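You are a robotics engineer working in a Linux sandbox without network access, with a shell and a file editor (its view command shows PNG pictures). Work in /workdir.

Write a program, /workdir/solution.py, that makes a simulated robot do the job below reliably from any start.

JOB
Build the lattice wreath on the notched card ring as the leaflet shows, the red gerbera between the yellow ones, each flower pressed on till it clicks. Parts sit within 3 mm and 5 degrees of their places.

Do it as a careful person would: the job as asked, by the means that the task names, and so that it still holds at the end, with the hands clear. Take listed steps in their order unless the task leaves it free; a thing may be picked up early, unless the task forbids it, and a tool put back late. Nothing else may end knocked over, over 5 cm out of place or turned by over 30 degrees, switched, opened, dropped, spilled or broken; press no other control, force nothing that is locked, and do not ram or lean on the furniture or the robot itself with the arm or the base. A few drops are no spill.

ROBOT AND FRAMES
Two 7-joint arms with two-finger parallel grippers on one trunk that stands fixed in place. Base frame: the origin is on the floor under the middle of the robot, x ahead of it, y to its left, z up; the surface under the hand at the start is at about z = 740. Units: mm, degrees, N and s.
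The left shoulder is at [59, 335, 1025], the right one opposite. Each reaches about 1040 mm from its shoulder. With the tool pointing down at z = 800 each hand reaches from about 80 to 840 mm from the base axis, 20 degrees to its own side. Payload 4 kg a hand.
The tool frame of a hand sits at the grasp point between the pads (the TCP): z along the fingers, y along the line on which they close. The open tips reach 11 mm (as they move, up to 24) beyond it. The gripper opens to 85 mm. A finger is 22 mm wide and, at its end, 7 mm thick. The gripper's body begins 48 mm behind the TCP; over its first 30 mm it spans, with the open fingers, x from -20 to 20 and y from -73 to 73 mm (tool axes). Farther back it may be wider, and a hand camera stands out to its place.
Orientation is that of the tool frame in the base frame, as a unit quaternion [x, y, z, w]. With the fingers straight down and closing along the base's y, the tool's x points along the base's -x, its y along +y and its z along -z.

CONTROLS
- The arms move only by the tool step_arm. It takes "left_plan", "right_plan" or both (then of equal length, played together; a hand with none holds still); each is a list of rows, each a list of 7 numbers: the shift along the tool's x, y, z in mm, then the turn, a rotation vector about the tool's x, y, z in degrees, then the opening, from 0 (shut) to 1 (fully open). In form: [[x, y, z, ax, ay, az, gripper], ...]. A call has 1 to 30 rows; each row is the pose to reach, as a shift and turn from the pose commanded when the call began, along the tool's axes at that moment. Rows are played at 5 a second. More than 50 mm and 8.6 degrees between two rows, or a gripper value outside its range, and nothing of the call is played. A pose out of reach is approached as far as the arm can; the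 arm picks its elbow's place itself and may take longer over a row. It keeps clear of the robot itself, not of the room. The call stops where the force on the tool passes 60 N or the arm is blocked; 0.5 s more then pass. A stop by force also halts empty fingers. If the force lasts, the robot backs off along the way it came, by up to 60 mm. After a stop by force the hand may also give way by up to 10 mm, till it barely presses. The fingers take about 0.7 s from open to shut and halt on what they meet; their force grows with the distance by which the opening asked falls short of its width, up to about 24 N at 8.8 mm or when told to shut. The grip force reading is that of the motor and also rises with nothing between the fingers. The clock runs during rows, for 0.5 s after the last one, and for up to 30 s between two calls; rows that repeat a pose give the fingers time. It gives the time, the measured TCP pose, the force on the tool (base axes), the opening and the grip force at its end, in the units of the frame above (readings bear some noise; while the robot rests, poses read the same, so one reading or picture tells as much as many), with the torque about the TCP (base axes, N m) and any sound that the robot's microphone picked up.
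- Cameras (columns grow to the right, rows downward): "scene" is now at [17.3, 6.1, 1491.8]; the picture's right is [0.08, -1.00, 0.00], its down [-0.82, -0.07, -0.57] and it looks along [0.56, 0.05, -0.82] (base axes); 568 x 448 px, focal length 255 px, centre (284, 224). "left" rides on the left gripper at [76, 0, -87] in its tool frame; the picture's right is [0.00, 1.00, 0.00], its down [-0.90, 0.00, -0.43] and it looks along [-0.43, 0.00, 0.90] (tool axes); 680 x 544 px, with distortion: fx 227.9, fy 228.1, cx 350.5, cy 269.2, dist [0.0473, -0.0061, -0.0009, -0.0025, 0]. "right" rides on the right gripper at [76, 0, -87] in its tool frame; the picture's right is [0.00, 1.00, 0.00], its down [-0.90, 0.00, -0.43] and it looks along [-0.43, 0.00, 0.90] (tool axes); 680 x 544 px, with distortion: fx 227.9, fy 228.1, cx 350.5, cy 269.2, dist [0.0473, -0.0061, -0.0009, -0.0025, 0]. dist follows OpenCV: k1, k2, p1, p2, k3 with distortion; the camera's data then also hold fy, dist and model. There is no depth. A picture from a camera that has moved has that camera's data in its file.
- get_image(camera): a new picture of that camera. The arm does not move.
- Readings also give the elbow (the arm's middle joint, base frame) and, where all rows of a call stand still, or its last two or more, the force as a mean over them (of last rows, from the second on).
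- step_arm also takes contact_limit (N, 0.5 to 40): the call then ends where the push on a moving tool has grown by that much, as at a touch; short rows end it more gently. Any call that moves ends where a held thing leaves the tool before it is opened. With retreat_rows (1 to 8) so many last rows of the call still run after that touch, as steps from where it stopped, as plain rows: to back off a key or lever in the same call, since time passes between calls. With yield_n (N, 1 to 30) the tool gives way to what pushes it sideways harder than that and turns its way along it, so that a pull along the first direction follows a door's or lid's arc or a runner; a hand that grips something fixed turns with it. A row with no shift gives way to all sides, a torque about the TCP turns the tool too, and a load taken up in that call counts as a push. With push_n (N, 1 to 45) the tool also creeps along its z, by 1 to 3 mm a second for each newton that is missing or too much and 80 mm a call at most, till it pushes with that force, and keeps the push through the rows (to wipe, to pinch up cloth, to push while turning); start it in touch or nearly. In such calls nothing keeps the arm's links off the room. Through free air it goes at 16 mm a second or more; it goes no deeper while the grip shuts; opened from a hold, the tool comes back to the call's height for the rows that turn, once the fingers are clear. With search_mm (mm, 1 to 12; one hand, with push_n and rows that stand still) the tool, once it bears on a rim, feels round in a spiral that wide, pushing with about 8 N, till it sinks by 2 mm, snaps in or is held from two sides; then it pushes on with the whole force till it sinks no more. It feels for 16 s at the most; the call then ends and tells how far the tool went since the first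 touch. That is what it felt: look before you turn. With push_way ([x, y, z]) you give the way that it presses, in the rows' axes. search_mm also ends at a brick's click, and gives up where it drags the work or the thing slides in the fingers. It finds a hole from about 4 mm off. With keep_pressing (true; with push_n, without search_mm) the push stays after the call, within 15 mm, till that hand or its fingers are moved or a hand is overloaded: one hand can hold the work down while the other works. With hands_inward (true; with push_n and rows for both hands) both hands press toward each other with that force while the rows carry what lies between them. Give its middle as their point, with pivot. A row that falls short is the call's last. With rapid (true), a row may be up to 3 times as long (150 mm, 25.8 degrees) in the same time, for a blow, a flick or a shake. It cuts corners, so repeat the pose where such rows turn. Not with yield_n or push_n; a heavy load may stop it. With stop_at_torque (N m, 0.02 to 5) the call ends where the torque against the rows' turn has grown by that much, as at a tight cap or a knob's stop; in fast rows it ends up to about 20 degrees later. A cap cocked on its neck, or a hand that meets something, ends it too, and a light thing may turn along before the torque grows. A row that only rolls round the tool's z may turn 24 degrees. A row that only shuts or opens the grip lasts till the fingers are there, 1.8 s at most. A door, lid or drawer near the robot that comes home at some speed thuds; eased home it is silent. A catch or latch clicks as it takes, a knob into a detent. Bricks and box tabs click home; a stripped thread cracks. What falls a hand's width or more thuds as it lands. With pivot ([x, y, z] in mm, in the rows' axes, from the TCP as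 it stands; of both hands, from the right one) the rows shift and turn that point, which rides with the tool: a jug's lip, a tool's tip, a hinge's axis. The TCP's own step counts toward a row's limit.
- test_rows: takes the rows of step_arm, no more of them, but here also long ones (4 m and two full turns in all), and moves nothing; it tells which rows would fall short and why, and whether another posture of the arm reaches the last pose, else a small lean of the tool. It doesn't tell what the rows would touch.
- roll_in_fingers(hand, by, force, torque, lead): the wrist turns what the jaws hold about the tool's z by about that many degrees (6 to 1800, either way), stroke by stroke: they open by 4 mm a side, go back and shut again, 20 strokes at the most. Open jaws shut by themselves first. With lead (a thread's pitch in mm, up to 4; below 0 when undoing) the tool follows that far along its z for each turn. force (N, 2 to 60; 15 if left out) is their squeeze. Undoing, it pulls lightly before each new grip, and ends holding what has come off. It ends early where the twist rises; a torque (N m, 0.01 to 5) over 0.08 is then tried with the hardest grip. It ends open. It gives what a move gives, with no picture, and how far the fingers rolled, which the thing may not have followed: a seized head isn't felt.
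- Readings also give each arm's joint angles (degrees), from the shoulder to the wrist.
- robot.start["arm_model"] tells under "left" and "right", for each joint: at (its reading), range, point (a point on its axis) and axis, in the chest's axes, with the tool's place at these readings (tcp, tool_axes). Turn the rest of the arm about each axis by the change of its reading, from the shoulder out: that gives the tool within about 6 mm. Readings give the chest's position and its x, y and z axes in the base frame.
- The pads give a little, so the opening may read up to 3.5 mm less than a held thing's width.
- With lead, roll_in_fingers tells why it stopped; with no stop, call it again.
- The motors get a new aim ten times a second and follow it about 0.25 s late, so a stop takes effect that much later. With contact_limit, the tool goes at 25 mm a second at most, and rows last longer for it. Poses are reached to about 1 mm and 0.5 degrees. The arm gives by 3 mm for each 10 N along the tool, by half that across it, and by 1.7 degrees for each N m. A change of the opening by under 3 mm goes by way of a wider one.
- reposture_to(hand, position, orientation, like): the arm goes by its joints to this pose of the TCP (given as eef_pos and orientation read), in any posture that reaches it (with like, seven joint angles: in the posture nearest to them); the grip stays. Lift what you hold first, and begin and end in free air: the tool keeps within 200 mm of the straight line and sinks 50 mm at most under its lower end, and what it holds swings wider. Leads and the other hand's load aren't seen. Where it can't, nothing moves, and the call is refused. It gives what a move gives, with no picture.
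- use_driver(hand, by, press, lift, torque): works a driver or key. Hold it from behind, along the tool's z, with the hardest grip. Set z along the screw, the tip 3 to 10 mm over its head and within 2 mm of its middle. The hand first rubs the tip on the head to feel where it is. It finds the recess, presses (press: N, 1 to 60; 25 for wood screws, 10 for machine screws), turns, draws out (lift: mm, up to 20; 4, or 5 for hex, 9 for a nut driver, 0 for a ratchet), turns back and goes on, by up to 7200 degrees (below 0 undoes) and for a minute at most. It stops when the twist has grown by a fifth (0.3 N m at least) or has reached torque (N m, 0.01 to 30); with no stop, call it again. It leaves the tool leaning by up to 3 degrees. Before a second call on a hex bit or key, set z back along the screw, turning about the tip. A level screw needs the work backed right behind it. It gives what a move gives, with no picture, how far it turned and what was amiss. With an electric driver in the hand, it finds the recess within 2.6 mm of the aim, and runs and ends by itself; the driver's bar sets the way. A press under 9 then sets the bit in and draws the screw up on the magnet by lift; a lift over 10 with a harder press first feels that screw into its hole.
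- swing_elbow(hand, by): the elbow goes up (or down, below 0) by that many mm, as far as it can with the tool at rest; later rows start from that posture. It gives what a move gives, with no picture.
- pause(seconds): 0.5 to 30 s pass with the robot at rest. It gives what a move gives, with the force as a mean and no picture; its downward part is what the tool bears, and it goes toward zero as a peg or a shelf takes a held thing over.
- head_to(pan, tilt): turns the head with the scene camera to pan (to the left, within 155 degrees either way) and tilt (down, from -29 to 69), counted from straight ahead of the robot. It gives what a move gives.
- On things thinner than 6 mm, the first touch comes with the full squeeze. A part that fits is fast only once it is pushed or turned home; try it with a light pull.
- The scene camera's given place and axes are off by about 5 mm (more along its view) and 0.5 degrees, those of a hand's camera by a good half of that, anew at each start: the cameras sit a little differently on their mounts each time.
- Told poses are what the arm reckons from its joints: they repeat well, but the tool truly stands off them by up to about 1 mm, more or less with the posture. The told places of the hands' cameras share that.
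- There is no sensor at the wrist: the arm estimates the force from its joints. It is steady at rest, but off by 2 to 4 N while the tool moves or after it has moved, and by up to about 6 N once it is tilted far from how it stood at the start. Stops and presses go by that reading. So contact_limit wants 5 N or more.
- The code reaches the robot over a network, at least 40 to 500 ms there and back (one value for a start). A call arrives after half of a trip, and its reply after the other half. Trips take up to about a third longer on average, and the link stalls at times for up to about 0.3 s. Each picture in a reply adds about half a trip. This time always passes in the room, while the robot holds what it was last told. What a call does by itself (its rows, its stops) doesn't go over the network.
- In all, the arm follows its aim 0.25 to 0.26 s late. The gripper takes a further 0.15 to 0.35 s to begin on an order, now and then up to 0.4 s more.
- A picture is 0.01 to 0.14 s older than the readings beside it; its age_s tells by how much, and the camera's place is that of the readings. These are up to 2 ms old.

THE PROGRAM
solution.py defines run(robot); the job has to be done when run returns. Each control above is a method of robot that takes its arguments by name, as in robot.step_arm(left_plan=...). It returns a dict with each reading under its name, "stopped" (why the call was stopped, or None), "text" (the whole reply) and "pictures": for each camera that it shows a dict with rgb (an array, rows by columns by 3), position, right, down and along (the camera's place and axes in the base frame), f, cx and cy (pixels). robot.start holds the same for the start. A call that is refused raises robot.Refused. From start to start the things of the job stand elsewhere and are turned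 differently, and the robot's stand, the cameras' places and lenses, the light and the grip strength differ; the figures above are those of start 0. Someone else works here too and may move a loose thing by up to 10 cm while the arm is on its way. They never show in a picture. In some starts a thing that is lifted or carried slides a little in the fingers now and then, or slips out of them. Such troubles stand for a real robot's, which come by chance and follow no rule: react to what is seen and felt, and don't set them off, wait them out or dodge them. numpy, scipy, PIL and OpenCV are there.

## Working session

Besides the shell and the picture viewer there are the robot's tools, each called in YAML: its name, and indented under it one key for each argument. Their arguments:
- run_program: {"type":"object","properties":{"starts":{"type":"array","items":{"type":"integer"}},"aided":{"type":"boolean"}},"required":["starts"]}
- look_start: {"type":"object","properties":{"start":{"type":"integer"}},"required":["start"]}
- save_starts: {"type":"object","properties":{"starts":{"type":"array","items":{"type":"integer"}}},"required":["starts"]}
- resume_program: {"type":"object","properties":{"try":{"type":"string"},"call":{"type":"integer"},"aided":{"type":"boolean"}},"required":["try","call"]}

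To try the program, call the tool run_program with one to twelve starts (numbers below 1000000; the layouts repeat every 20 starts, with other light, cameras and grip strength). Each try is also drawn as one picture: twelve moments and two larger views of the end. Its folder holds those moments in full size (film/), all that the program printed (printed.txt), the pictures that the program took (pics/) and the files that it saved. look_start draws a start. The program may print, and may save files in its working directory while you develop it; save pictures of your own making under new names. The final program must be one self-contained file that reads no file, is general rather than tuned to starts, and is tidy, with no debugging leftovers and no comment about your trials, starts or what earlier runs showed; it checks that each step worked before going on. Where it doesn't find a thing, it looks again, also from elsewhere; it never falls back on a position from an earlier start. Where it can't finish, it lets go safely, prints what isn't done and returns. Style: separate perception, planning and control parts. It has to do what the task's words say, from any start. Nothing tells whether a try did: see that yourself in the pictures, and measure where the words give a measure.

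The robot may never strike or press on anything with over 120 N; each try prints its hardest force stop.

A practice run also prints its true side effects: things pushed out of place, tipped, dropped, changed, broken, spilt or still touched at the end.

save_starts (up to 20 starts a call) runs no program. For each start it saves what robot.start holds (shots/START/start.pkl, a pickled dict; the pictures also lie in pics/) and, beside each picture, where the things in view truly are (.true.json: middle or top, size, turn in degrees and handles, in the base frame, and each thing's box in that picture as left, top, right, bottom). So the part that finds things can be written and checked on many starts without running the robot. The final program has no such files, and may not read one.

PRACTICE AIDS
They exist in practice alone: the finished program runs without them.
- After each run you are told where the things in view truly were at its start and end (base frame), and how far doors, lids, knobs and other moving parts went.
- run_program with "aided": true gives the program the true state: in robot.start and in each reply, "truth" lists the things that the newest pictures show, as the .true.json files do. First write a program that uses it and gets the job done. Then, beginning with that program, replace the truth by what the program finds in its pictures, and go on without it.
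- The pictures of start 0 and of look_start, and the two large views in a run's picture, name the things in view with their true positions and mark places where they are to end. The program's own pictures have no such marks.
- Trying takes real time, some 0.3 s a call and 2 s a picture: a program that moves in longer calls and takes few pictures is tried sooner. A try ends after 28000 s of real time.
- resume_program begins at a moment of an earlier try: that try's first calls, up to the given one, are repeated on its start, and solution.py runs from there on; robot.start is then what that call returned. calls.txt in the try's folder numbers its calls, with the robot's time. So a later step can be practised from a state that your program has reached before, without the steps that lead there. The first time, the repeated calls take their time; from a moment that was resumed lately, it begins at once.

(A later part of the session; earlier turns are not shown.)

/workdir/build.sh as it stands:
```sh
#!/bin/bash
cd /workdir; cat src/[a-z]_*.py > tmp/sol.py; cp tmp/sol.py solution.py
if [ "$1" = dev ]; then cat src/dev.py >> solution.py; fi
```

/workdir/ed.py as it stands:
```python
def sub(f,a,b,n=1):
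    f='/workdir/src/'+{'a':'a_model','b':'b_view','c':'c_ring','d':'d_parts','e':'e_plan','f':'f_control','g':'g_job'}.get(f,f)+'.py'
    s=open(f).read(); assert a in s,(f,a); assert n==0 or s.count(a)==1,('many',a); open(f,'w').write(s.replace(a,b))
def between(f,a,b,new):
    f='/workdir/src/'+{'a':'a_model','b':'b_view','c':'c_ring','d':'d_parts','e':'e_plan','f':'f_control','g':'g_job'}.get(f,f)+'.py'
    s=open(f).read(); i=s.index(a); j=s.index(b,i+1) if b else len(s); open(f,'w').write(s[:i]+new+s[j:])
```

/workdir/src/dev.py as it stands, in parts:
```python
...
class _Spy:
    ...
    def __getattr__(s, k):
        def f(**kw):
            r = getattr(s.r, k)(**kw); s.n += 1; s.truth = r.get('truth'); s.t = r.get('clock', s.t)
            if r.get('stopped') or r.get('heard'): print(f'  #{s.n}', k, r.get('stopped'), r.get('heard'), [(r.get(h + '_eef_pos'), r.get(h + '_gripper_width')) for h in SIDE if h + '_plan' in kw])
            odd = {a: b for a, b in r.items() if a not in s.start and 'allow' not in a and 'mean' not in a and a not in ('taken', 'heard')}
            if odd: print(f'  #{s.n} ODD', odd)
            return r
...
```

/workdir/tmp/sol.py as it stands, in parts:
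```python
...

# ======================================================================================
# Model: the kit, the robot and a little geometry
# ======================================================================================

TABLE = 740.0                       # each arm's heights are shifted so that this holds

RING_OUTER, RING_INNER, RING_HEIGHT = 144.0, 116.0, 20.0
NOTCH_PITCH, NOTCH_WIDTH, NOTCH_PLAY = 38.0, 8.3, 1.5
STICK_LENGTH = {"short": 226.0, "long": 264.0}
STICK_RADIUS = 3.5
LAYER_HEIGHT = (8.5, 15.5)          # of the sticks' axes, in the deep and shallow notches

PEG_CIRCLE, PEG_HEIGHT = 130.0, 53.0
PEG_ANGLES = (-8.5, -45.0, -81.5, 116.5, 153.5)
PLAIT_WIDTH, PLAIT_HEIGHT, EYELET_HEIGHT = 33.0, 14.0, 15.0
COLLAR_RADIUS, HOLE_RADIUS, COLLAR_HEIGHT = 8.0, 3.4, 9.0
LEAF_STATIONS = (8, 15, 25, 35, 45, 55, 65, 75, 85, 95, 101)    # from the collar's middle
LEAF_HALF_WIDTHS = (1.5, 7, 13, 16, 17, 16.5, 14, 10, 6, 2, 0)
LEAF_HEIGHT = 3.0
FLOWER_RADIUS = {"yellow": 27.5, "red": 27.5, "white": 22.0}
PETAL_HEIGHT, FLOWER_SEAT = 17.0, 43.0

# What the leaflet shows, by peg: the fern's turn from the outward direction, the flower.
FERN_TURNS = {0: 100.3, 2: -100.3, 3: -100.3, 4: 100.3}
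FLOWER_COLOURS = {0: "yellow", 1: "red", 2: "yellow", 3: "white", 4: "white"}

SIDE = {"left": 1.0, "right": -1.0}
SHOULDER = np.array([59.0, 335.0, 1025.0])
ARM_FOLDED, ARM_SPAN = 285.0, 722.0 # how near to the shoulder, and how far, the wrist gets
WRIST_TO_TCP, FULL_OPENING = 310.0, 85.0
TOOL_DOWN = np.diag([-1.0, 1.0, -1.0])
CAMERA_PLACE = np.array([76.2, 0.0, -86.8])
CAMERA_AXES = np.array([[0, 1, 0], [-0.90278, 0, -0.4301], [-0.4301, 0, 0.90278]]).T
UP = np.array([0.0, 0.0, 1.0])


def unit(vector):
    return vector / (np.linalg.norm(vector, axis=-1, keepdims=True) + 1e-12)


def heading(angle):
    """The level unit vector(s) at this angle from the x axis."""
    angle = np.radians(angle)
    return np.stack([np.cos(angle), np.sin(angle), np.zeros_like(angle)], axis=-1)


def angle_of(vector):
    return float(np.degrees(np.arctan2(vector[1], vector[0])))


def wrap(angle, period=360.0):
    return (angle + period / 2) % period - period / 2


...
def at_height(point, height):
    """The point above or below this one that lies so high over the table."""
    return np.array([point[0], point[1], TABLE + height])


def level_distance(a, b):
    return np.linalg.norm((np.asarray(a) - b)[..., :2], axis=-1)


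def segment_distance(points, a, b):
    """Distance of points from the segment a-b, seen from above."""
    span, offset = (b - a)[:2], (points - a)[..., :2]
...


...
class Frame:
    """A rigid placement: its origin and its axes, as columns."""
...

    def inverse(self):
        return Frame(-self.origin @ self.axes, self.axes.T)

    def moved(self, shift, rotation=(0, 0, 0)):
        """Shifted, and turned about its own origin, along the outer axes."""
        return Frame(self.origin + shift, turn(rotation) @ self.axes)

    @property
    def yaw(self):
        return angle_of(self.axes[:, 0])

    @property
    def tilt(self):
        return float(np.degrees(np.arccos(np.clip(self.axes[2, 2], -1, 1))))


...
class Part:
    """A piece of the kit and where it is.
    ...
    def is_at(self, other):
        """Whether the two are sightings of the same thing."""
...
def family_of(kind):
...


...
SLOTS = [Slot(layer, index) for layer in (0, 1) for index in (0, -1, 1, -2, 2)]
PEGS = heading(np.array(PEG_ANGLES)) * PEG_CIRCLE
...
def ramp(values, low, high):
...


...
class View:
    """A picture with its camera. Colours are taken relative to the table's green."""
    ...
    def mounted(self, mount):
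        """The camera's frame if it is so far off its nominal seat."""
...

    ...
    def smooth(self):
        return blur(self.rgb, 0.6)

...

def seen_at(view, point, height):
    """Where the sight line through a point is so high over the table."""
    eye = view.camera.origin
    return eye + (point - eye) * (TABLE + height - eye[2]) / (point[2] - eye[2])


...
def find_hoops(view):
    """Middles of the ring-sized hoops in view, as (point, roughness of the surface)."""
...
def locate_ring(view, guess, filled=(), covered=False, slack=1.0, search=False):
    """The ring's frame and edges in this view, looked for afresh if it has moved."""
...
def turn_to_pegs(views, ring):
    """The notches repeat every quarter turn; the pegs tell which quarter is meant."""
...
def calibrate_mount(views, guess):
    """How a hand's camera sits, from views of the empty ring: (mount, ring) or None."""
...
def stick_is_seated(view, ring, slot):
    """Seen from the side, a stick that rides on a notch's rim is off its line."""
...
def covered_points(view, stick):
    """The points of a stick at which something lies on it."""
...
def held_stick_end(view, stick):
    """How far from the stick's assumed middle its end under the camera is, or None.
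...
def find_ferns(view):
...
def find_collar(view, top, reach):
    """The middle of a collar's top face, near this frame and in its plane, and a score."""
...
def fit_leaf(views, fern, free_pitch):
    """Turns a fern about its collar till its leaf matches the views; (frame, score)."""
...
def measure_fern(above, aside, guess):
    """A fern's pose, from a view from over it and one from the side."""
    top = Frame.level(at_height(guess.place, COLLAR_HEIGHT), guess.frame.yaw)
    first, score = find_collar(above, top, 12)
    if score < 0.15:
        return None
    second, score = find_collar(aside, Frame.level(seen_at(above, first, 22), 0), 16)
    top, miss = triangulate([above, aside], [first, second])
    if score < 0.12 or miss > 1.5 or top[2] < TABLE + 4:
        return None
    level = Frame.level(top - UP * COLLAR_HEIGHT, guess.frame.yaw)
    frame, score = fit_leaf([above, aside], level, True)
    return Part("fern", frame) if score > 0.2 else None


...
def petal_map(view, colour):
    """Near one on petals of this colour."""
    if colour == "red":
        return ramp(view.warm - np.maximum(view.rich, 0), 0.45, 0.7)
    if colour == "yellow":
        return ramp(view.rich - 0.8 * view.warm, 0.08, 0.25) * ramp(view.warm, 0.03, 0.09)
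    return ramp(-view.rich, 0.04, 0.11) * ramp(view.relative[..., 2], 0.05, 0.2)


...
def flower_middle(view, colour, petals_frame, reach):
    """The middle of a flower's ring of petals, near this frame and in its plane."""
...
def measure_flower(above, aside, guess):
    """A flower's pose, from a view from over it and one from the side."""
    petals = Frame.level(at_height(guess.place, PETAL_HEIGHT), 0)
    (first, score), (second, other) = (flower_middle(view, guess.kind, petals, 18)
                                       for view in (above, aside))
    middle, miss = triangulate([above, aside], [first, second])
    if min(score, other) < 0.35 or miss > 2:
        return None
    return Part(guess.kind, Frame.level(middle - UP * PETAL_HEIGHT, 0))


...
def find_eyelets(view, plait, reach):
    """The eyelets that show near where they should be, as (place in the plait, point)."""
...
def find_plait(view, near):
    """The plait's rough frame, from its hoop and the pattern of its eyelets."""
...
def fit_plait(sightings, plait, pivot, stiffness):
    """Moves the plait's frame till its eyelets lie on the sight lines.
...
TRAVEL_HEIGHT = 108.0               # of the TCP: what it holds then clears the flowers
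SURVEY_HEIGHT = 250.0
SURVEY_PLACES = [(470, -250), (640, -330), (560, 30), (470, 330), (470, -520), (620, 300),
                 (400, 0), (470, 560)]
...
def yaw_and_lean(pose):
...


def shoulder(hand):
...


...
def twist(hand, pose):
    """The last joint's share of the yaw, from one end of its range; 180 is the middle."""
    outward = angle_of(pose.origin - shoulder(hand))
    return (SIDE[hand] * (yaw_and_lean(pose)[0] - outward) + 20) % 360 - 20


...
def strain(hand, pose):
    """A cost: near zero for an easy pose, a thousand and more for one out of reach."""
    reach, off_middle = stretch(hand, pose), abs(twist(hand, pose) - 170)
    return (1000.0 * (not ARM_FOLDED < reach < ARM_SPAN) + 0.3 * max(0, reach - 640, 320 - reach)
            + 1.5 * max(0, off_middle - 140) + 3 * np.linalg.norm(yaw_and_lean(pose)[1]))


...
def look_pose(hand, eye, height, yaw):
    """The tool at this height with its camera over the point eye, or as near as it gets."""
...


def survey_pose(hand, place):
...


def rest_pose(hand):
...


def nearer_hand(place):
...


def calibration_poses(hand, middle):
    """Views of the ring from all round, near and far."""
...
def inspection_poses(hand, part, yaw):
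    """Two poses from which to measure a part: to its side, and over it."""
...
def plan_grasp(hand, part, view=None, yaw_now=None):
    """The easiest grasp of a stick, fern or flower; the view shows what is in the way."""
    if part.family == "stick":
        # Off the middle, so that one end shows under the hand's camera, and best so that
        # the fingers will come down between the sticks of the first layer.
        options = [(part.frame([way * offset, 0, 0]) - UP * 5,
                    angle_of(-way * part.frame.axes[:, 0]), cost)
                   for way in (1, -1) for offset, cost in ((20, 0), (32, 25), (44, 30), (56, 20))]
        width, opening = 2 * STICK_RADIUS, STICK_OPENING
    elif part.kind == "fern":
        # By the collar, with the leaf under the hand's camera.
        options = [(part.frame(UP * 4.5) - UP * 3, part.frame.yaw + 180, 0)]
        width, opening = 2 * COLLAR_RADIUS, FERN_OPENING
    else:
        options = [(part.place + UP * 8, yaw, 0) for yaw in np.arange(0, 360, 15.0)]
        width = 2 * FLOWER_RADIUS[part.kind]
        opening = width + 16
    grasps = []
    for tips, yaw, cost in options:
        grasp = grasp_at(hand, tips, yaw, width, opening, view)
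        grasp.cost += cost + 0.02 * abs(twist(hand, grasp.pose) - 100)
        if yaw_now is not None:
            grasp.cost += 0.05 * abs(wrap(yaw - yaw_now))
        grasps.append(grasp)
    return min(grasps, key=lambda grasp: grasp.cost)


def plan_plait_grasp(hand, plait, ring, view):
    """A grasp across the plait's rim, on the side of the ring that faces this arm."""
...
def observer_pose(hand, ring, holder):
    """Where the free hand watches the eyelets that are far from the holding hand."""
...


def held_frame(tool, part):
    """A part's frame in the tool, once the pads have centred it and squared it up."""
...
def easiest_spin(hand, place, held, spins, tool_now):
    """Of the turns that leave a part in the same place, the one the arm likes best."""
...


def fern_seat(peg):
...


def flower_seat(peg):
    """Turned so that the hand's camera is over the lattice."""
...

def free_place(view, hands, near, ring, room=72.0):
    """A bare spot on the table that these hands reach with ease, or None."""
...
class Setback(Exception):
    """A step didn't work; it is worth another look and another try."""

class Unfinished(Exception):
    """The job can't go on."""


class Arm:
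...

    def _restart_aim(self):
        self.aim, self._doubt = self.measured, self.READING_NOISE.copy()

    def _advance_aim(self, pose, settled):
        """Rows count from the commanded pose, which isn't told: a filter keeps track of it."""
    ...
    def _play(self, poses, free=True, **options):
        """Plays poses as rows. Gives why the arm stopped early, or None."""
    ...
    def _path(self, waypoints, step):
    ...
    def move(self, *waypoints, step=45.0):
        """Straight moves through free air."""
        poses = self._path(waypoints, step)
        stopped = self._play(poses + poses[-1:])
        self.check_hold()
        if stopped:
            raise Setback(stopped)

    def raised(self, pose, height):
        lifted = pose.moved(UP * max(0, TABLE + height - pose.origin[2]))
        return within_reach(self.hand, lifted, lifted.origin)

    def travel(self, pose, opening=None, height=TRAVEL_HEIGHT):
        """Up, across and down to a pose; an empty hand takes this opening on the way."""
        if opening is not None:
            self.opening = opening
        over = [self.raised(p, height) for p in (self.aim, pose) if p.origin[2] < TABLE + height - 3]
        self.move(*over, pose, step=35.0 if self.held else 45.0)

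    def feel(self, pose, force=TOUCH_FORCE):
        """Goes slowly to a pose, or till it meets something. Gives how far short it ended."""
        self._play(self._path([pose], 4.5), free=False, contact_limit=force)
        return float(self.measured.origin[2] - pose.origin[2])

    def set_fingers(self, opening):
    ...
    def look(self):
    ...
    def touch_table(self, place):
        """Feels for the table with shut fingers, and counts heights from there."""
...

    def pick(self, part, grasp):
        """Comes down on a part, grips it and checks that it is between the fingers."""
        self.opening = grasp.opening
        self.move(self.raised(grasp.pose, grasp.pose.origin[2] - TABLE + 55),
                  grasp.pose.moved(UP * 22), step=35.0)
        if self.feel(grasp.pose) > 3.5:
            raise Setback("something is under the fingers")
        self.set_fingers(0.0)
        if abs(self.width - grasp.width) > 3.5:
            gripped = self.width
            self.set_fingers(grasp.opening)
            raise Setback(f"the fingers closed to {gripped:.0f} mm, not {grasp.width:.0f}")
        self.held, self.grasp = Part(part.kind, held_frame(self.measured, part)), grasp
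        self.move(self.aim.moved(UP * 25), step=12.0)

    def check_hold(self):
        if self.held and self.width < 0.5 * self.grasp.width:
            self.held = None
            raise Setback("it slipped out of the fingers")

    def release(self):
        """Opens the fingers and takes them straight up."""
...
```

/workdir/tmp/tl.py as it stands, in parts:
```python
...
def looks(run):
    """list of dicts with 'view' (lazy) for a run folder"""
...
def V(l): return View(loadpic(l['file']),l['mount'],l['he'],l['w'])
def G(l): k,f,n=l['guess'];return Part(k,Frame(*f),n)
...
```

View /workdir/tmp/o.png

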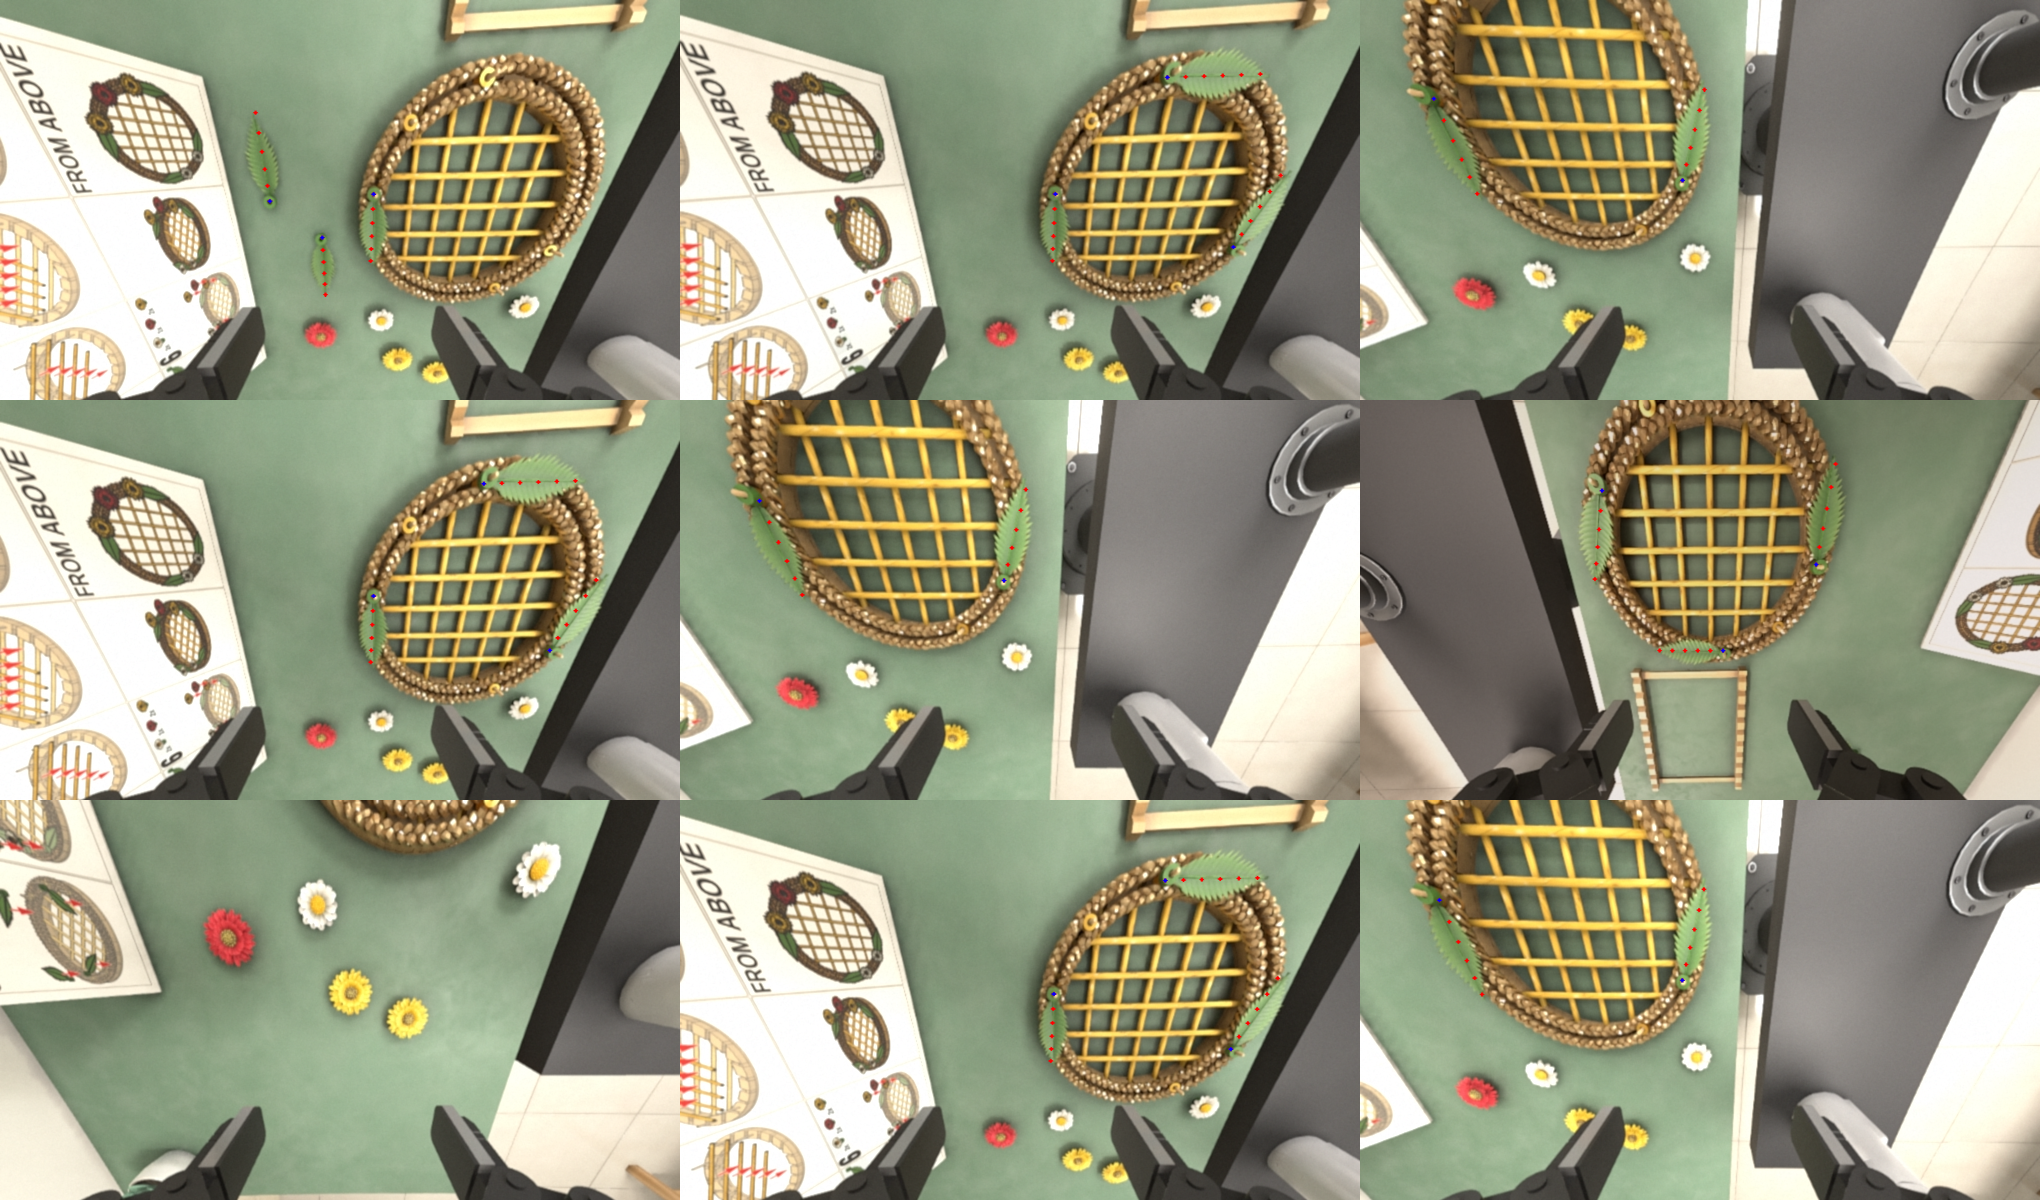

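```bash
cd /workdir && cat > tmp/e1.py <<'EOF'
import sys;sys.path.insert(0,'/workdir')
from ed import *
sub('d','''        return ramp(view.rich - 0.8 * view.warm, 0.08, 0.25) * ramp(view.warm, 0.03, 0.09)
''','''        red, green = view.smooth[..., 0], view.smooth[..., 1]
        return ramp(view.rich - 0.8 * view.warm, 0.06, 0.2) * ramp(red - green, -12, -4)
''')
sub('b','''def seen_at(view, point, height):''','''def resting_point(view, point, height):
    """A triangulated point, put at this height if it is about there: it then lies flat."""
    return seen_at(view, point, height) if point[2] < TABLE + height + 4 else point


def seen_at(view, point, height):''')
sub('d','''    level = Frame.level(top - UP * COLLAR_HEIGHT, guess.frame.yaw)
    frame, score = fit_leaf([above, aside], level, True)
''','''    top = resting_point(above, top, COLLAR_HEIGHT)
    level = Frame.level(top - UP * COLLAR_HEIGHT, guess.frame.yaw)
    frame, score = fit_leaf([above, aside], level, True)
''')
sub('d','''    return Part(guess.kind, Frame.level(middle - UP * PETAL_HEIGHT, 0))''','''    middle = resting_point(above, middle, PETAL_HEIGHT)
    return Part(guess.kind, Frame.level(middle - UP * PETAL_HEIGHT, 0))''')
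sub('a','PETAL_HEIGHT, FLOWER_SEAT = 17.0, 43.0','PETAL_HEIGHT, FLOWER_SEAT = 18.5, 43.0')
sub('e','''    return (SIDE[hand] * (yaw_and_lean(pose)[0] - outward) + 20) % 360 - 20''','''    return SIDE[hand] * (yaw_and_lean(pose)[0] - outward) % 360''')
sub('e','''abs(twist(hand, pose) - 170)''','''abs(twist(hand, pose) - 180)''')
sub('e','''    return (1000.0 * (not ARM_FOLDED < reach < ARM_SPAN) + 0.3 * max(0, reach - 640, 320 - reach)
            + 1.5 * max(0, off_middle - 140) + 3''','''    return (OUT_OF_REACH * (not ARM_FOLDED < reach < ARM_SPAN or off_middle > 165)
            + 0.3 * max(0, reach - 640, 320 - reach) + 1.5 * max(0, off_middle - 130)
            + 3''')
sub('e','''a thousand and more for one out of reach''','''OUT_OF_REACH and more for an impossible one''')
sub('e','''SURVEY_HEIGHT = 250.0''','''OUT_OF_REACH = 1000.0
SURVEY_HEIGHT = 250.0''')
sub('e','''        # By the collar, with the leaf under the hand's camera.
        options = [(part.frame(UP * 4.5) - UP * 3, part.frame.yaw + 180, 0)]
''','''        # By the collar, if at all possible with the leaf under the hand's camera.
        options = [(part.frame(UP * 4.5) - UP * 3, part.frame.yaw + way, cost)
                   for way, cost in ((180, 0), (0, 300))]
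''')
sub('f','''        poses = self._path(waypoints, step)
        stopped = self._play(poses + poses[-1:])
        self.check_hold()
''','''        poses = self._path(waypoints, step)
        stopped = self._play(poses + poses[-1:])
        if stopped == "out of reach":
            self.raise_elbow()
            poses = self._path(waypoints[-2:], step)
            stopped = self._play(poses + poses[-1:])
        self.check_hold()
''')
sub('f','''    def raised(self''','''    def raise_elbow(self):
        """With the elbow at its highest, the wrist has its whole range."""
        self.reply = self.robot.swing_elbow(hand=self.hand, by=150)
        self._doubt = self._doubt + self.READING_NOISE
        self._advance_aim(self.aim, True)

    def raised(self''')
sub('f','''        self.move(*over, pose, step=35.0 if self.held else 45.0)
''','''        self.move(*over, pose, step=35.0 if self.held else 45.0)
        last_joint = self.reply[f"{self.hand}_joint angles"][6]
        if not self.held and abs(wrap(twist(self.hand, pose) + last_joint - 180)) > 25:
            self.raise_elbow()
''')
between('f','    def pick(','    def check_hold','''    def grip(self, part, grasp):
        """Comes down on a part, grips it and checks that it is between the fingers."""
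        self.opening = grasp.opening
        self.move(self.raised(grasp.pose, grasp.pose.origin[2] - TABLE + 55),
                  grasp.pose.moved(UP * 22), step=35.0)
        if self.feel(grasp.pose) > 3.5:
            raise Setback("something is under the fingers")
        self.set_fingers(0.0)
        if abs(self.width - grasp.width) > 3.5:
            gripped = self.width
            self.set_fingers(grasp.opening)
            raise Setback(f"the fingers closed to {gripped:.0f} mm, not {grasp.width:.0f}")
        self.held, self.grasp = Part(part.kind, held_frame(self.measured, part)), grasp

    def pick(self, part, grasp):
        self.grip(part, grasp)
        self.move(self.aim.moved(UP * 25), step=12.0)

    def carrying_to(self, frame):
        """The tool's pose that has the held part at this frame."""
        return frame @ self.held.frame.inverse()

''')
open('/workdir/src/g_job.py','w').write('''# ======================================================================================
# The job
# ======================================================================================

TRIES = 8
FINDERS = {"stick": find_sticks, "fern": find_ferns, "flower": find_flowers}
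MEASURERS = {"stick": measure_stick, "fern": measure_fern, "flower": measure_flower}


class Job:
    def __init__(self, robot):
        self.robot = robot
        self.arms = {hand: Arm(robot, hand) for hand in SIDE}
        self.ring = None
        self.filled = []            # the slots that have their stick
        self.plait_on = False
        self.ferns, self.flowers = [], []       # the pegs that have theirs
        self.loose = []             # parts that were seen lying about
        self.tried = []             # those that the present step has gone for
        self.astray = None          # about where a part was lost sight of

    # ----- the steps, in the leaflet's order -------------------------------------------

    def build(self):
        for hand in SIDE:
            self.attempt(f"the set-up of the {hand} hand", self.set_up, hand)
        for slot in SLOTS:
            self.attempt(f"a {slot.kind} stick", self.lay_stick, slot)
        self.attempt("the plait", self.lay_plait)
        while len(self.ferns) < len(FERN_TURNS):
            self.attempt("a fern", self.add_fern)
        for peg, colour in FLOWER_COLOURS.items():
            self.attempt(f"a {colour} flower", self.add_flower, peg)

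    def attempt(self, what, step, *arguments):
        self.tried, self.astray = [], None
        for _ in range(TRIES):
            try:
                return step(*arguments)
            except (Setback, self.robot.Refused) as trouble:
                print(f"Trouble with {what}: {trouble}")
                if isinstance(trouble, Dropped):
                    self.astray = trouble.place
                self.empty_hands()
        raise Unfinished(f"{what} failed {TRIES} times")

    def missing(self):
        counts = {"sticks": len(SLOTS) - len(self.filled), "plait": 1 - self.plait_on,
                  "ferns": len(FERN_TURNS) - len(self.ferns),
                  "flowers": len(FLOWER_COLOURS) - len(self.flowers)}
        return ", ".join(f"{count} {name}" for name, count in counts.items() if count)

    # ----- hands -----------------------------------------------------------------------

    def rest(self, hand):
        arm, pose = self.arms[hand], rest_pose(hand)
        if np.linalg.norm(arm.aim.origin - pose.origin) > 20:
            arm.travel(pose)

    def use(self, hand):
        """This hand's arm, with the other one out of the way."""
        for other in SIDE:
            if other != hand:
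                self.rest(other)
        return self.arms[hand]

    def empty_hands(self):
        """Puts what a hand still holds back where it was taken from."""
        for arm in self.arms.values():
            if arm.held:
                try:
                    self.put_down(arm, arm.grasp.pose)
                except (Setback, self.robot.Refused) as trouble:
                    print(f"Trouble putting it back: {trouble}")

    @staticmethod
    def put_down(arm, pose):
        arm.travel(pose.moved(UP * 30))
        arm.feel(pose.moved(UP * 0.5))
        arm.release()

    # ----- finding things --------------------------------------------------------------

    def overviews(self, near):
        """Views from high over the table, beginning at the given place."""
        places = [p for p in SURVEY_PLACES if level_distance(p, near[:2]) > 60]
        places.sort(key=lambda place: level_distance(place, near[:2]))
        for place in [near] + places:
            arm = self.use(nearer_hand(place))
            arm.travel(survey_pose(arm.hand, place), FULL_OPENING)
            view = arm.look()
            if self.ring:
                for finder in FINDERS.values():
                    self.remember(part for part in finder(view) if not self.is_built_in(part, view))
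            yield view

    def find_hoop(self, rough):
        """The middle of the plait, which is rough, or of the smooth card ring."""
        def views():
            for hand in SIDE:
                self.rest(hand)
            self.robot.head_to(pan=10, tilt=55)
            yield View(self.robot.get_image(camera="scene")["pictures"]["scene"])
            yield from self.overviews(np.array(SURVEY_PLACES[2]))

        for view in views():
            for middle, roughness in find_hoops(view):
                if (roughness > 0.028) == rough:
                    return middle
        raise Setback("it is nowhere to be seen")

    def remember(self, parts):
        for part in parts:
            twins = [other for other in self.loose if part.is_at(other)]
            if part.kind != "stick" or all(other.kind == "stick" for other in twins):
                self.loose = [other for other in self.loose if other not in twins] + [part]

    def is_built_in(self, part, view):
        """Whether a part that seems to lie on the table is one of the wreath's."""
        if part.family == "stick":
            built = [self.ring @ slot.frame for slot in self.filled]
        elif part.family == "fern":
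            built = [self.ring @ fern_seat(peg) for peg in self.ferns]
        else:
            built = [self.ring @ flower_seat(peg) for peg in self.flowers]
        height = part.place[2] - TABLE
        return any(part.is_at(Part(part.kind, Frame(seen_at(view, frame.origin, height), frame.axes),
                                   200)) for frame in built)

    def candidates(self, kind):
        """The loose parts of a kind; looks for them if none is known or one went astray."""
        def known(kinds):
            return [part for part in self.loose
                    if part.kind in kinds and sum(map(part.is_at, self.tried)) < 4]

        if self.astray is None and known([kind]):
            return known([kind])
        usual = {"stick": 0, "fern": 2, "flower": 3}[family_of(kind)]
        near, self.astray = SURVEY_PLACES[usual] if self.astray is None else self.astray, None
        for _ in self.overviews(np.array(near)):
            if known([kind, family_of(kind)]):
                return known([kind, family_of(kind)])
        self.tried = []
        raise Setback("none is to be seen")

    def choose(self, kind, cost):
        """The arm and the part for which the job is easiest."""
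        def total(choice):
            hand, part = choice
            return (plan_grasp(hand, part).cost + cost(hand, part) + 40 * (part.kind != kind)
                    + 25 * sum(map(part.is_at, self.tried)))

        hand, part = min(((hand, part) for part in self.candidates(kind) for hand in SIDE), key=total)
        return self.use(hand), part

    def inspect(self, arm, guess):
        """Measures a part from close by. Gives it and the two views."""
        self.loose = [part for part in self.loose if not part.is_at(guess)]
        self.tried.append(guess)
        self.astray = guess.place
        yaw = yaw_and_lean(plan_grasp(arm.hand, guess).pose)[0]
        side, over = inspection_poses(arm.hand, guess, yaw)
        arm.travel(side, FULL_OPENING)
        aside = arm.look()
        arm.move(over)
        above = arm.look()
        part = MEASURERS[guess.family](above, aside, guess)
        if not part:
            raise Setback("it isn't where it was seen")
        return part, above, aside

    def watch_ring(self, arm):
        """Takes a picture, and the ring's place from it."""
        view = arm.look()
        fit = locate_ring(view, self.ring, self.filled, covered=len(self.filled) == len(SLOTS))
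        if not fit:
            raise Setback("the ring isn't where it was")
        self.ring = Frame.level(at_height(fit[0](UP * 15), 0), fit[0].yaw)
        return view

    # ----- step 1: the ring ------------------------------------------------------------

    def set_up(self, hand):
        """Finds the ring, feels the table in it, and learns how the hand's camera sits."""
        guess, self.ring = self.ring or Frame.level(self.find_hoop(rough=False), 0), None
        arm = self.use(hand)
        arm.travel(calibration_poses(hand, guess.origin)[0], FULL_OPENING)
        fit = locate_ring(arm.look(), guess, slack=30, search=True)
        if not fit:
            raise Setback("the ring doesn't show from close by")
        arm.touch_table(fit[0].origin)
        views = []
        for pose in calibration_poses(hand, fit[0].origin):
            arm.travel(pose, FULL_OPENING, height=85)
            views.append(arm.look())
        result = calibrate_mount(views, guess)
        if not result:
            raise Setback("the views of the ring don't agree")
        arm.mount, ring = result
        for view in views:
            view.camera = view.mounted(arm.mount)
        self.ring = turn_to_pegs(views, ring)

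    # ----- steps 2 and 3: the lattice --------------------------------------------------

    def fetch_stick(self, kind):
        """Picks up a stick of this kind, first taking off any fern that lies on it."""
        def cost(hand, stick):
            return 20 * (hand == "left") + 0.5 * level_distance(stick.place, self.ring.origin)

        for _ in range(TRIES):
            arm, guess = self.choose(kind, cost)
            stick, above, aside = self.inspect(arm, guess)
            covered = covered_points(above, stick)
            ferns = [fern for view in (above, aside) if len(covered) > 2
                     for fern in find_ferns(view) if segment_distance(covered, *fern.ends).min() < 22]
            if stick.kind == kind and not ferns:
                arm.pick(stick, plan_grasp(arm.hand, stick, above, arm.yaw))
                return arm
            self.remember([stick])
            if ferns:
                self.set_aside(ferns[0])
            self.astray = None
        raise Setback("none lies free")

    def measure_held_stick(self, arm, seat):
        """Holds the stick back over its seat, so that its end shows against the table."""
        half = STICK_LENGTH[arm.held.kind] / 2
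        waiting = arm.carrying_to((self.ring @ seat).moved(UP * 62))
        eye, end = waiting(CAMERA_PLACE), (waiting @ arm.held.frame)([half, 0, 0])
        behind = eye + (end - eye) * (eye[2] - TABLE - LAYER_HEIGHT[0]) / (eye[2] - end[2])
        along = (self.ring @ seat).axes[:, 0]
        arm.travel(waiting.moved(along * (1.5 * NOTCH_PITCH - (behind - self.ring.origin) @ along)),
                   height=90)
        view = self.watch_ring(arm)
        reach = held_stick_end(view, Part(arm.held.kind, view.tool @ arm.held.frame))
        if reach is None:
            raise Setback("its end doesn't show")
        arm.held.frame = arm.held.frame @ Frame.level([reach - half, 0, 0], 0)

    def lay_stick(self, slot):
        arm = self.fetch_stick(slot.kind)
        seat = slot.frame @ easiest_spin(arm.hand, self.ring @ slot.frame, arm.held.frame,
                                         (0, 180), arm.aim)
        for _ in range(3):
            self.measure_held_stick(arm, seat)
            seated = arm.carrying_to(self.ring @ seat)
            arm.move(seated.moved(UP * 58), seated.moved(UP * 22), step=30.0)
            if arm.feel(seated.moved(UP * 1.2)) < 4:
                break
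        else:
            raise Setback("it doesn't go into its notches")
        self.astray = self.ring.origin
        arm.release()
        sides = [(self.ring @ seat)([15, way * 115, 0]) for way in (-1, 1)]
        eye = min(sides, key=lambda p: level_distance(p, self.ring.origin)
                  + 0.1 * level_distance(p, shoulder(arm.hand)))
        arm.travel(look_pose(arm.hand, eye, 110, arm.yaw), 0.0, height=90)
        if not stick_is_seated(self.watch_ring(arm), self.ring, slot):
            raise Setback("it doesn't lie in its notches")
        self.filled.append(slot)

    # ----- step 4: the plait -----------------------------------------------------------

    def fetch_plait(self):
        middle = self.find_hoop(rough=True)
        arm = self.use(nearer_hand(middle))
        arm.travel(survey_pose(arm.hand, middle), FULL_OPENING)
        overview = arm.look()
        plait = find_plait(overview, middle)
        if not plait:
            raise Setback("its eyelets don't show")
        grasp = plan_plait_grasp(arm.hand, plait, self.ring, overview)
        yaw = yaw_and_lean(grasp.pose)[0]
        eye = (plait.origin + grasp.pose.origin) / 2 - heading(yaw) * 20
        arm.travel(look_pose(arm.hand, eye, 130, yaw))
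        closer = arm.look()
        found = [find_eyelets(view, plait, 8) for view in (overview, closer)]
        sightings = [(local, view.camera.origin, point)
                     for view, eyelets in zip((overview, closer), found) for local, point in eyelets]
        plait, miss = fit_plait(sightings, plait, plait.origin, [0.01, 0.01, 0.3, 1, 1, 0.01])
        if len(found[1]) < 2 or miss > 2.5:
            raise Setback("it isn't where it was seen")
        arm.pick(Part("plait", plait), plan_plait_grasp(arm.hand, plait, self.ring, overview))
        return arm

    def eyelet_sightings(self, arm, plait, reach):
        """The eyelets in a new picture, in the axes of the ring as that picture shows it."""
        view = self.watch_ring(arm)
        to_ring = self.ring.inverse()
        return [(local, to_ring(view.camera.origin), to_ring(point))
                for local, point in find_eyelets(view, plait, reach)], view

    def lay_plait(self):
        arm = self.fetch_plait()
        observer = next(other for other in self.arms.values() if other is not arm)
        seat = Frame.level(UP * RING_HEIGHT, 0)

        def tool_at(height):
            return arm.carrying_to(self.ring.moved(UP * height))

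        observer.travel(observer_pose(observer.hand, self.ring, tool_at(0)), FULL_OPENING)
        self.watch_ring(observer)
        arm.travel(tool_at(PEG_HEIGHT + 16), height=100)
        for _ in range(6):
            far, _ = self.eyelet_sightings(observer, arm.aim @ arm.held.frame, 12)
            near, view = self.eyelet_sightings(arm, arm.aim @ arm.held.frame, 12)
            if len(far) < 2:
                raise Setback("its eyelets don't show over the ring")
            tool = self.ring.inverse() @ view.tool
            plait, _ = fit_plait(far + near, tool @ arm.held.frame, tool([0, 0, 18]),
                                 [0.1, 0.1, 0.5, 0.3, 0.3, 0.05])
            arm.held.frame = tool.inverse() @ plait
            if level_distance(plait(PEGS), PEGS).max() < 1.0 and plait.tilt < 0.8:
                break
            arm.move(tool_at(PEG_HEIGHT + 12), tool_at(PEG_HEIGHT + 7), step=5.0)
        if arm.feel(tool_at(RING_HEIGHT + 1.5)) > 4:
            raise Setback("it doesn't go onto the pegs")
        arm.release()
        if len(self.eyelet_sightings(observer, self.ring @ seat, 2)[0]) < 2:
            raise Setback("it doesn't lie on the ring")
        self.plait_on = True

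    # ----- steps 5 and 6: ferns and flowers --------------------------------------------

    def push_onto_peg(self, arm, seat, depth, force):
        """Lowers the held fern or flower over its peg, to this depth under its seat."""
        def tool_at(lift, aside=0.0):
            pose = arm.carrying_to(self.ring @ seat.moved(UP * lift))
            return pose.moved(pose.axes[:, 0] * aside)

        to_top = PEG_HEIGHT - seat.origin[2]
        arm.travel(tool_at(to_top + 18))
        arm.heard, height_felt = "", False
        for aside in (0.0, 0.0, 2.5, -2.5):
            view = self.watch_ring(arm)
            frame = measure_held(view, Part(arm.held.kind, view.tool @ arm.held.frame), height_felt)
            if not frame:
                raise Setback("it doesn't show between the fingers")
            arm.held.frame = view.tool.inverse() @ frame
            arm.move(tool_at(to_top + 13, aside), tool_at(to_top + 7, aside), step=7.0)
            short = arm.feel(tool_at(-depth, aside), force) - depth
            if arm.clicked or short < 4:
                return
            if abs(short - to_top) < 7:     # it stands on the peg, which tells how low it hangs
                arm.held.frame = arm.held.frame @ Frame.level(UP * (to_top - short), 0)
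                height_felt = True
            arm.move(arm.aim.moved(UP * (to_top + 15 - min(short, to_top))), step=8.0)
        raise Setback("it doesn't go onto its peg")

    def set_aside(self, guess):
        """Moves a fern to a bare spot near the ring, turned so that it is easy to grip."""
        hand = min(SIDE, key=lambda hand: plan_grasp(hand, guess).cost)
        spots = (free_place(view, [hand], guess.place, self.ring)
                 for view in self.overviews(guess.place))
        spot = next((spot for spot in spots if spot is not None), None)
        if spot is None:
            raise Setback("there is no room to put a fern down")
        arm = self.use(hand)
        fern, above, _ = self.inspect(arm, guess)
        arm.pick(fern, plan_grasp(hand, fern, above))
        back = Frame.level([-45, 0, 0], 0)
        place = Frame.level(spot + UP, 0)
        place = place @ easiest_spin(hand, place, arm.held.frame @ back.inverse(), (-90, 90),
                                     arm.aim) @ back
        self.put_down(arm, arm.carrying_to(place))
        self.remember([Part("fern", place)])

    def add_fern(self):
        def seat_cost(hand, peg):
            return plan_grasp(hand, Part("fern", self.ring @ fern_seat(peg).moved(UP * 20))).cost

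        def easiest_peg(hand):
            return min(set(FERN_TURNS) - set(self.ferns), key=lambda peg: seat_cost(hand, peg))

        arm, guess = self.choose("fern", lambda hand, _: 0.5 * seat_cost(hand, easiest_peg(hand)))
        peg = easiest_peg(arm.hand)
        fern, above, _ = self.inspect(arm, guess)
        grasp = plan_grasp(arm.hand, fern, above)
        if grasp.pose.axes[:, 0] @ fern.frame.axes[:, 0] < 0:
            return self.set_aside(fern)
        arm.pick(fern, grasp)
        self.push_onto_peg(arm, fern_seat(peg), -1.0, Arm.TOUCH_FORCE)
        self.astray = arm.aim.origin
        arm.release()
        self.straighten_fern(arm, peg)
        self.ferns.append(peg)

    def straighten_fern(self, arm, peg):
        """Checks that the leaf points its way, and turns the fern on its peg if it doesn't."""
        for _ in range(3):
            over = (self.ring @ fern_seat(peg))([45, 0, 0])
            arm.travel(look_pose(arm.hand, over, 110, arm.yaw), FULL_OPENING)
            view = self.watch_ring(arm)
            seat = self.ring @ fern_seat(peg)
            frame, match = fit_leaf([view], seat, False)
            if match < 0.15:
                break
            if abs(wrap(frame.yaw - seat.yaw)) < 2.5:
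                return
            fern = Part("fern", frame.moved(UP * 2))
            arm.grip(fern, plan_grasp(arm.hand, fern))
            arm.feel(arm.carrying_to(seat.moved(UP * 3)))
            arm.release()
        raise Setback("it doesn't lie as it should")

    def add_flower(self, peg):
        colour = FLOWER_COLOURS[peg]
        seated = Part(colour, self.ring @ flower_seat(peg))
        arm, guess = self.choose(colour, lambda hand, _: 0.5 * plan_grasp(hand, seated).cost)
        flower, above, _ = self.inspect(arm, guess)
        arm.pick(flower, plan_grasp(arm.hand, flower, above, arm.yaw))
        seat = flower_seat(peg) @ easiest_spin(arm.hand, seated.frame, arm.held.frame,
                                               np.arange(-60, 61, 15), arm.aim)
        self.push_onto_peg(arm, seat, 6.0, 12.0)
        if not arm.clicked:
            arm.feel(arm.aim.moved(-UP * 8), 15.0)
        if not arm.clicked:
            raise Setback("it didn't click")
        self.flowers.append(peg)
        arm.release()


def run(robot):
    job = Job(robot)
    try:
        job.build()
        print("The wreath is built.")
    except Unfinished as reason:
        print(f"Stopped, as {reason}. Not in place: {job.missing()}.")
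    for hand in SIDE:
        job.rest(hand)
''')
sub('f','''class Unfinished''','''class Dropped(Setback):
    def __init__(self, place):
        super().__init__("it slipped out of the fingers")
        self.place = place


class Unfinished''')
sub('f','''            raise Setback("it slipped out of the fingers")''','''            raise Dropped(self.aim.origin)''')
sub('f','''    def _restart_aim''','''    @property
    def clicked(self):
        return "snap" in self.heard or "click" in self.heard

    def _restart_aim''')
sub('f','''contact_limit=force)
''','''contact_limit=force)
        self.check_hold()
''')
sub('d','''# ======================================================================================
# Perception: the plait''','''def measure_held(view, part, height_felt):
    """The frame of the fern or flower between this camera's fingers, or None."""
    height = COLLAR_HEIGHT if part.kind == "fern" else PETAL_HEIGHT
    top = Frame(part.frame(UP * height), part.frame.axes)
    middle, score = (find_collar(view, top, 10) if part.kind == "fern"
                     else flower_middle(view, part.kind, top, 12))
    if not height_felt:
        ray = unit(middle - view.camera.origin)
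        middle = middle + ray * ((top.origin - middle) @ ray)
    frame = part.frame.moved(middle - top.origin)
    if part.kind != "fern":
        return frame if score > 0.25 else None
    frame, match = fit_leaf([view], frame, False)
    return frame if score > 0.1 and match > 0.15 else None


# ======================================================================================
# Perception: the plait''')
sub('dev',"        return f\ndef _true","        return f\ndef _true")
sub('dev',"            odd = {a: b for a, b in r.items() if a not in s.start and 'allow' not in a","            if k == 'swing_elbow': print(f'  #{s.n} swing', kw, r[kw['hand'] + '_joint angles'], round(twist(kw['hand'], _J.arms[kw['hand']].aim)))\n            odd = {a: b for a, b in r.items() if a not in s.start and 'stopped' not in a and 'allow' not in a")
EOF
python tmp/e1.py && ./build.sh dev && cd tmp && python -m pyflakes sol.py; cat > t4.py <<'EOF'
from tl import *
for run in sys.argv[1:]:
  L=looks(run);ns=list(L)
  for a,b,c in zip(ns,ns[1:],ns[2:]):
    if L[a]['where'][-1]==L[b]['where'][-1]=='inspect' and (L[a]['guess'][1][0]==L[b]['guess'][1][0]).all() and G(L[a]).family!='stick':
        g=G(L[b]);p=MEASURERS[g.family](V(L[b]),V(L[a]),g)
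        if not p: print(b,None,g.kind,g.place);continue
        s=''
        if L[c]['held']:
            v=V(L[c]);h=Frame(*L[c]['held'][1]);f=measure_held(v,Part(g.kind,v.tool@h),True);s=(h.origin,f and (v.tool.inverse()@f).origin)
        print(b,p.kind,p.place,s)
EOF
python t4.py 009_start0 009_start19
```

```text
93 fern [ 642.87 -133.91  751.28] 
254 fern [ 613.7  -379.54  740.  ] (array([ 0.17,  0.  , 25.35]), array([ 1.95, -0.27, 25.35]))
274 fern [601.72  98.48 740.  ] (array([ 0.19, -0.  , 25.67]), array([-0.06, -0.02, 25.67]))
291 fern [667.53  46.16 740.  ] (array([-0.07, -0.  , 25.73]), array([ 0.42, -0.04, 25.73]))
309 None fern [251.81 117.24 740.  ]
316 None fern [559.85  26.92 740.  ]
323 None fern [253.1  119.01 740.  ]
337 None fern [252.65 118.57 740.  ]
356 fern [ 679.14 -301.39  740.  ] (array([ 0.23,  0.  , 26.16]), array([ 0.76, -0.15, 26.17]))
375 yellow [391.26 367.12 740.  ] (array([ 0.02,  0.  , 28.01]), array([-3.7 ,  0.1 , 28.01]))
393 yellow [393.93 367.76 740.  ] (array([-0.44, -0.  , 27.87]), array([-8.81, -0.05, 27.89]))
411 yellow [392.41 369.62 740.  ] (array([-0.38, -0.  , 28.01]), array([-6.72, -0.09, 28.02]))
429 yellow [393.65 372.99 740.  ] (array([ 0.35,  0.  , 28.11]), array([-3.06,  0.07, 28.12]))
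447 yellow [396.84 374.29 740.  ] (array([ 0.42,  0.  , 27.79]), array([-6.07, -0.12, 27.81]))
465 yellow [397.7  376.08 740.  ] (array([-0.13, -0.  , 28.43]), array([-5.6 , -0.21, 28.43]))
483 yellow [398.96 379.03 740.  ] (array([ 0.41, -0.  , 27.95]), array([-8.5 ,  0.36, 27.99]))
248 fern [625.05 244.05 740.  ] (array([ 0.25, -0.  , 25.54]), array([-0.88,  0.01, 25.56]))
268 fern [ 688.36 -397.93  740.  ] (array([-0.8 , -0.  , 26.11]), array([-0.21, -0.21, 26.12]))
285 fern [703.15 -90.15 740.  ] (array([-0.2 ,  0.  , 26.13]), array([ 0.03,  0.1 , 26.14]))
313 fern [ 572.69 -224.38  740.  ] (array([-0.42,  0.  , 25.67]), array([-0.19, -0.04, 25.67]))
333 yellow [366.6  258.08 740.  ] (array([-0.13,  0.  , 27.5 ]), array([ 1.45, -0.04, 27.5 ]))
347 red [483.1  286.92 740.  ] (array([-0.15,  0.  , 28.12]), array([ 1.11,  0.12, 28.12]))
361 yellow [563.16 159.35 740.  ] (array([ 0.1,  0. , 28. ]), array([ 1.44,  0.06, 28.  ]))
383 white [322.41 113.44 740.  ] (array([ 0.07, -0.  , 29.52]), array([ 2.09,  0.3 , 29.52]))
397 white [705.04  15.8  740.  ] (array([-0.13,  0.  , 30.56]), array([ 0.97,  0.25, 30.6 ]))
python3.13: No module named pyflakes
```

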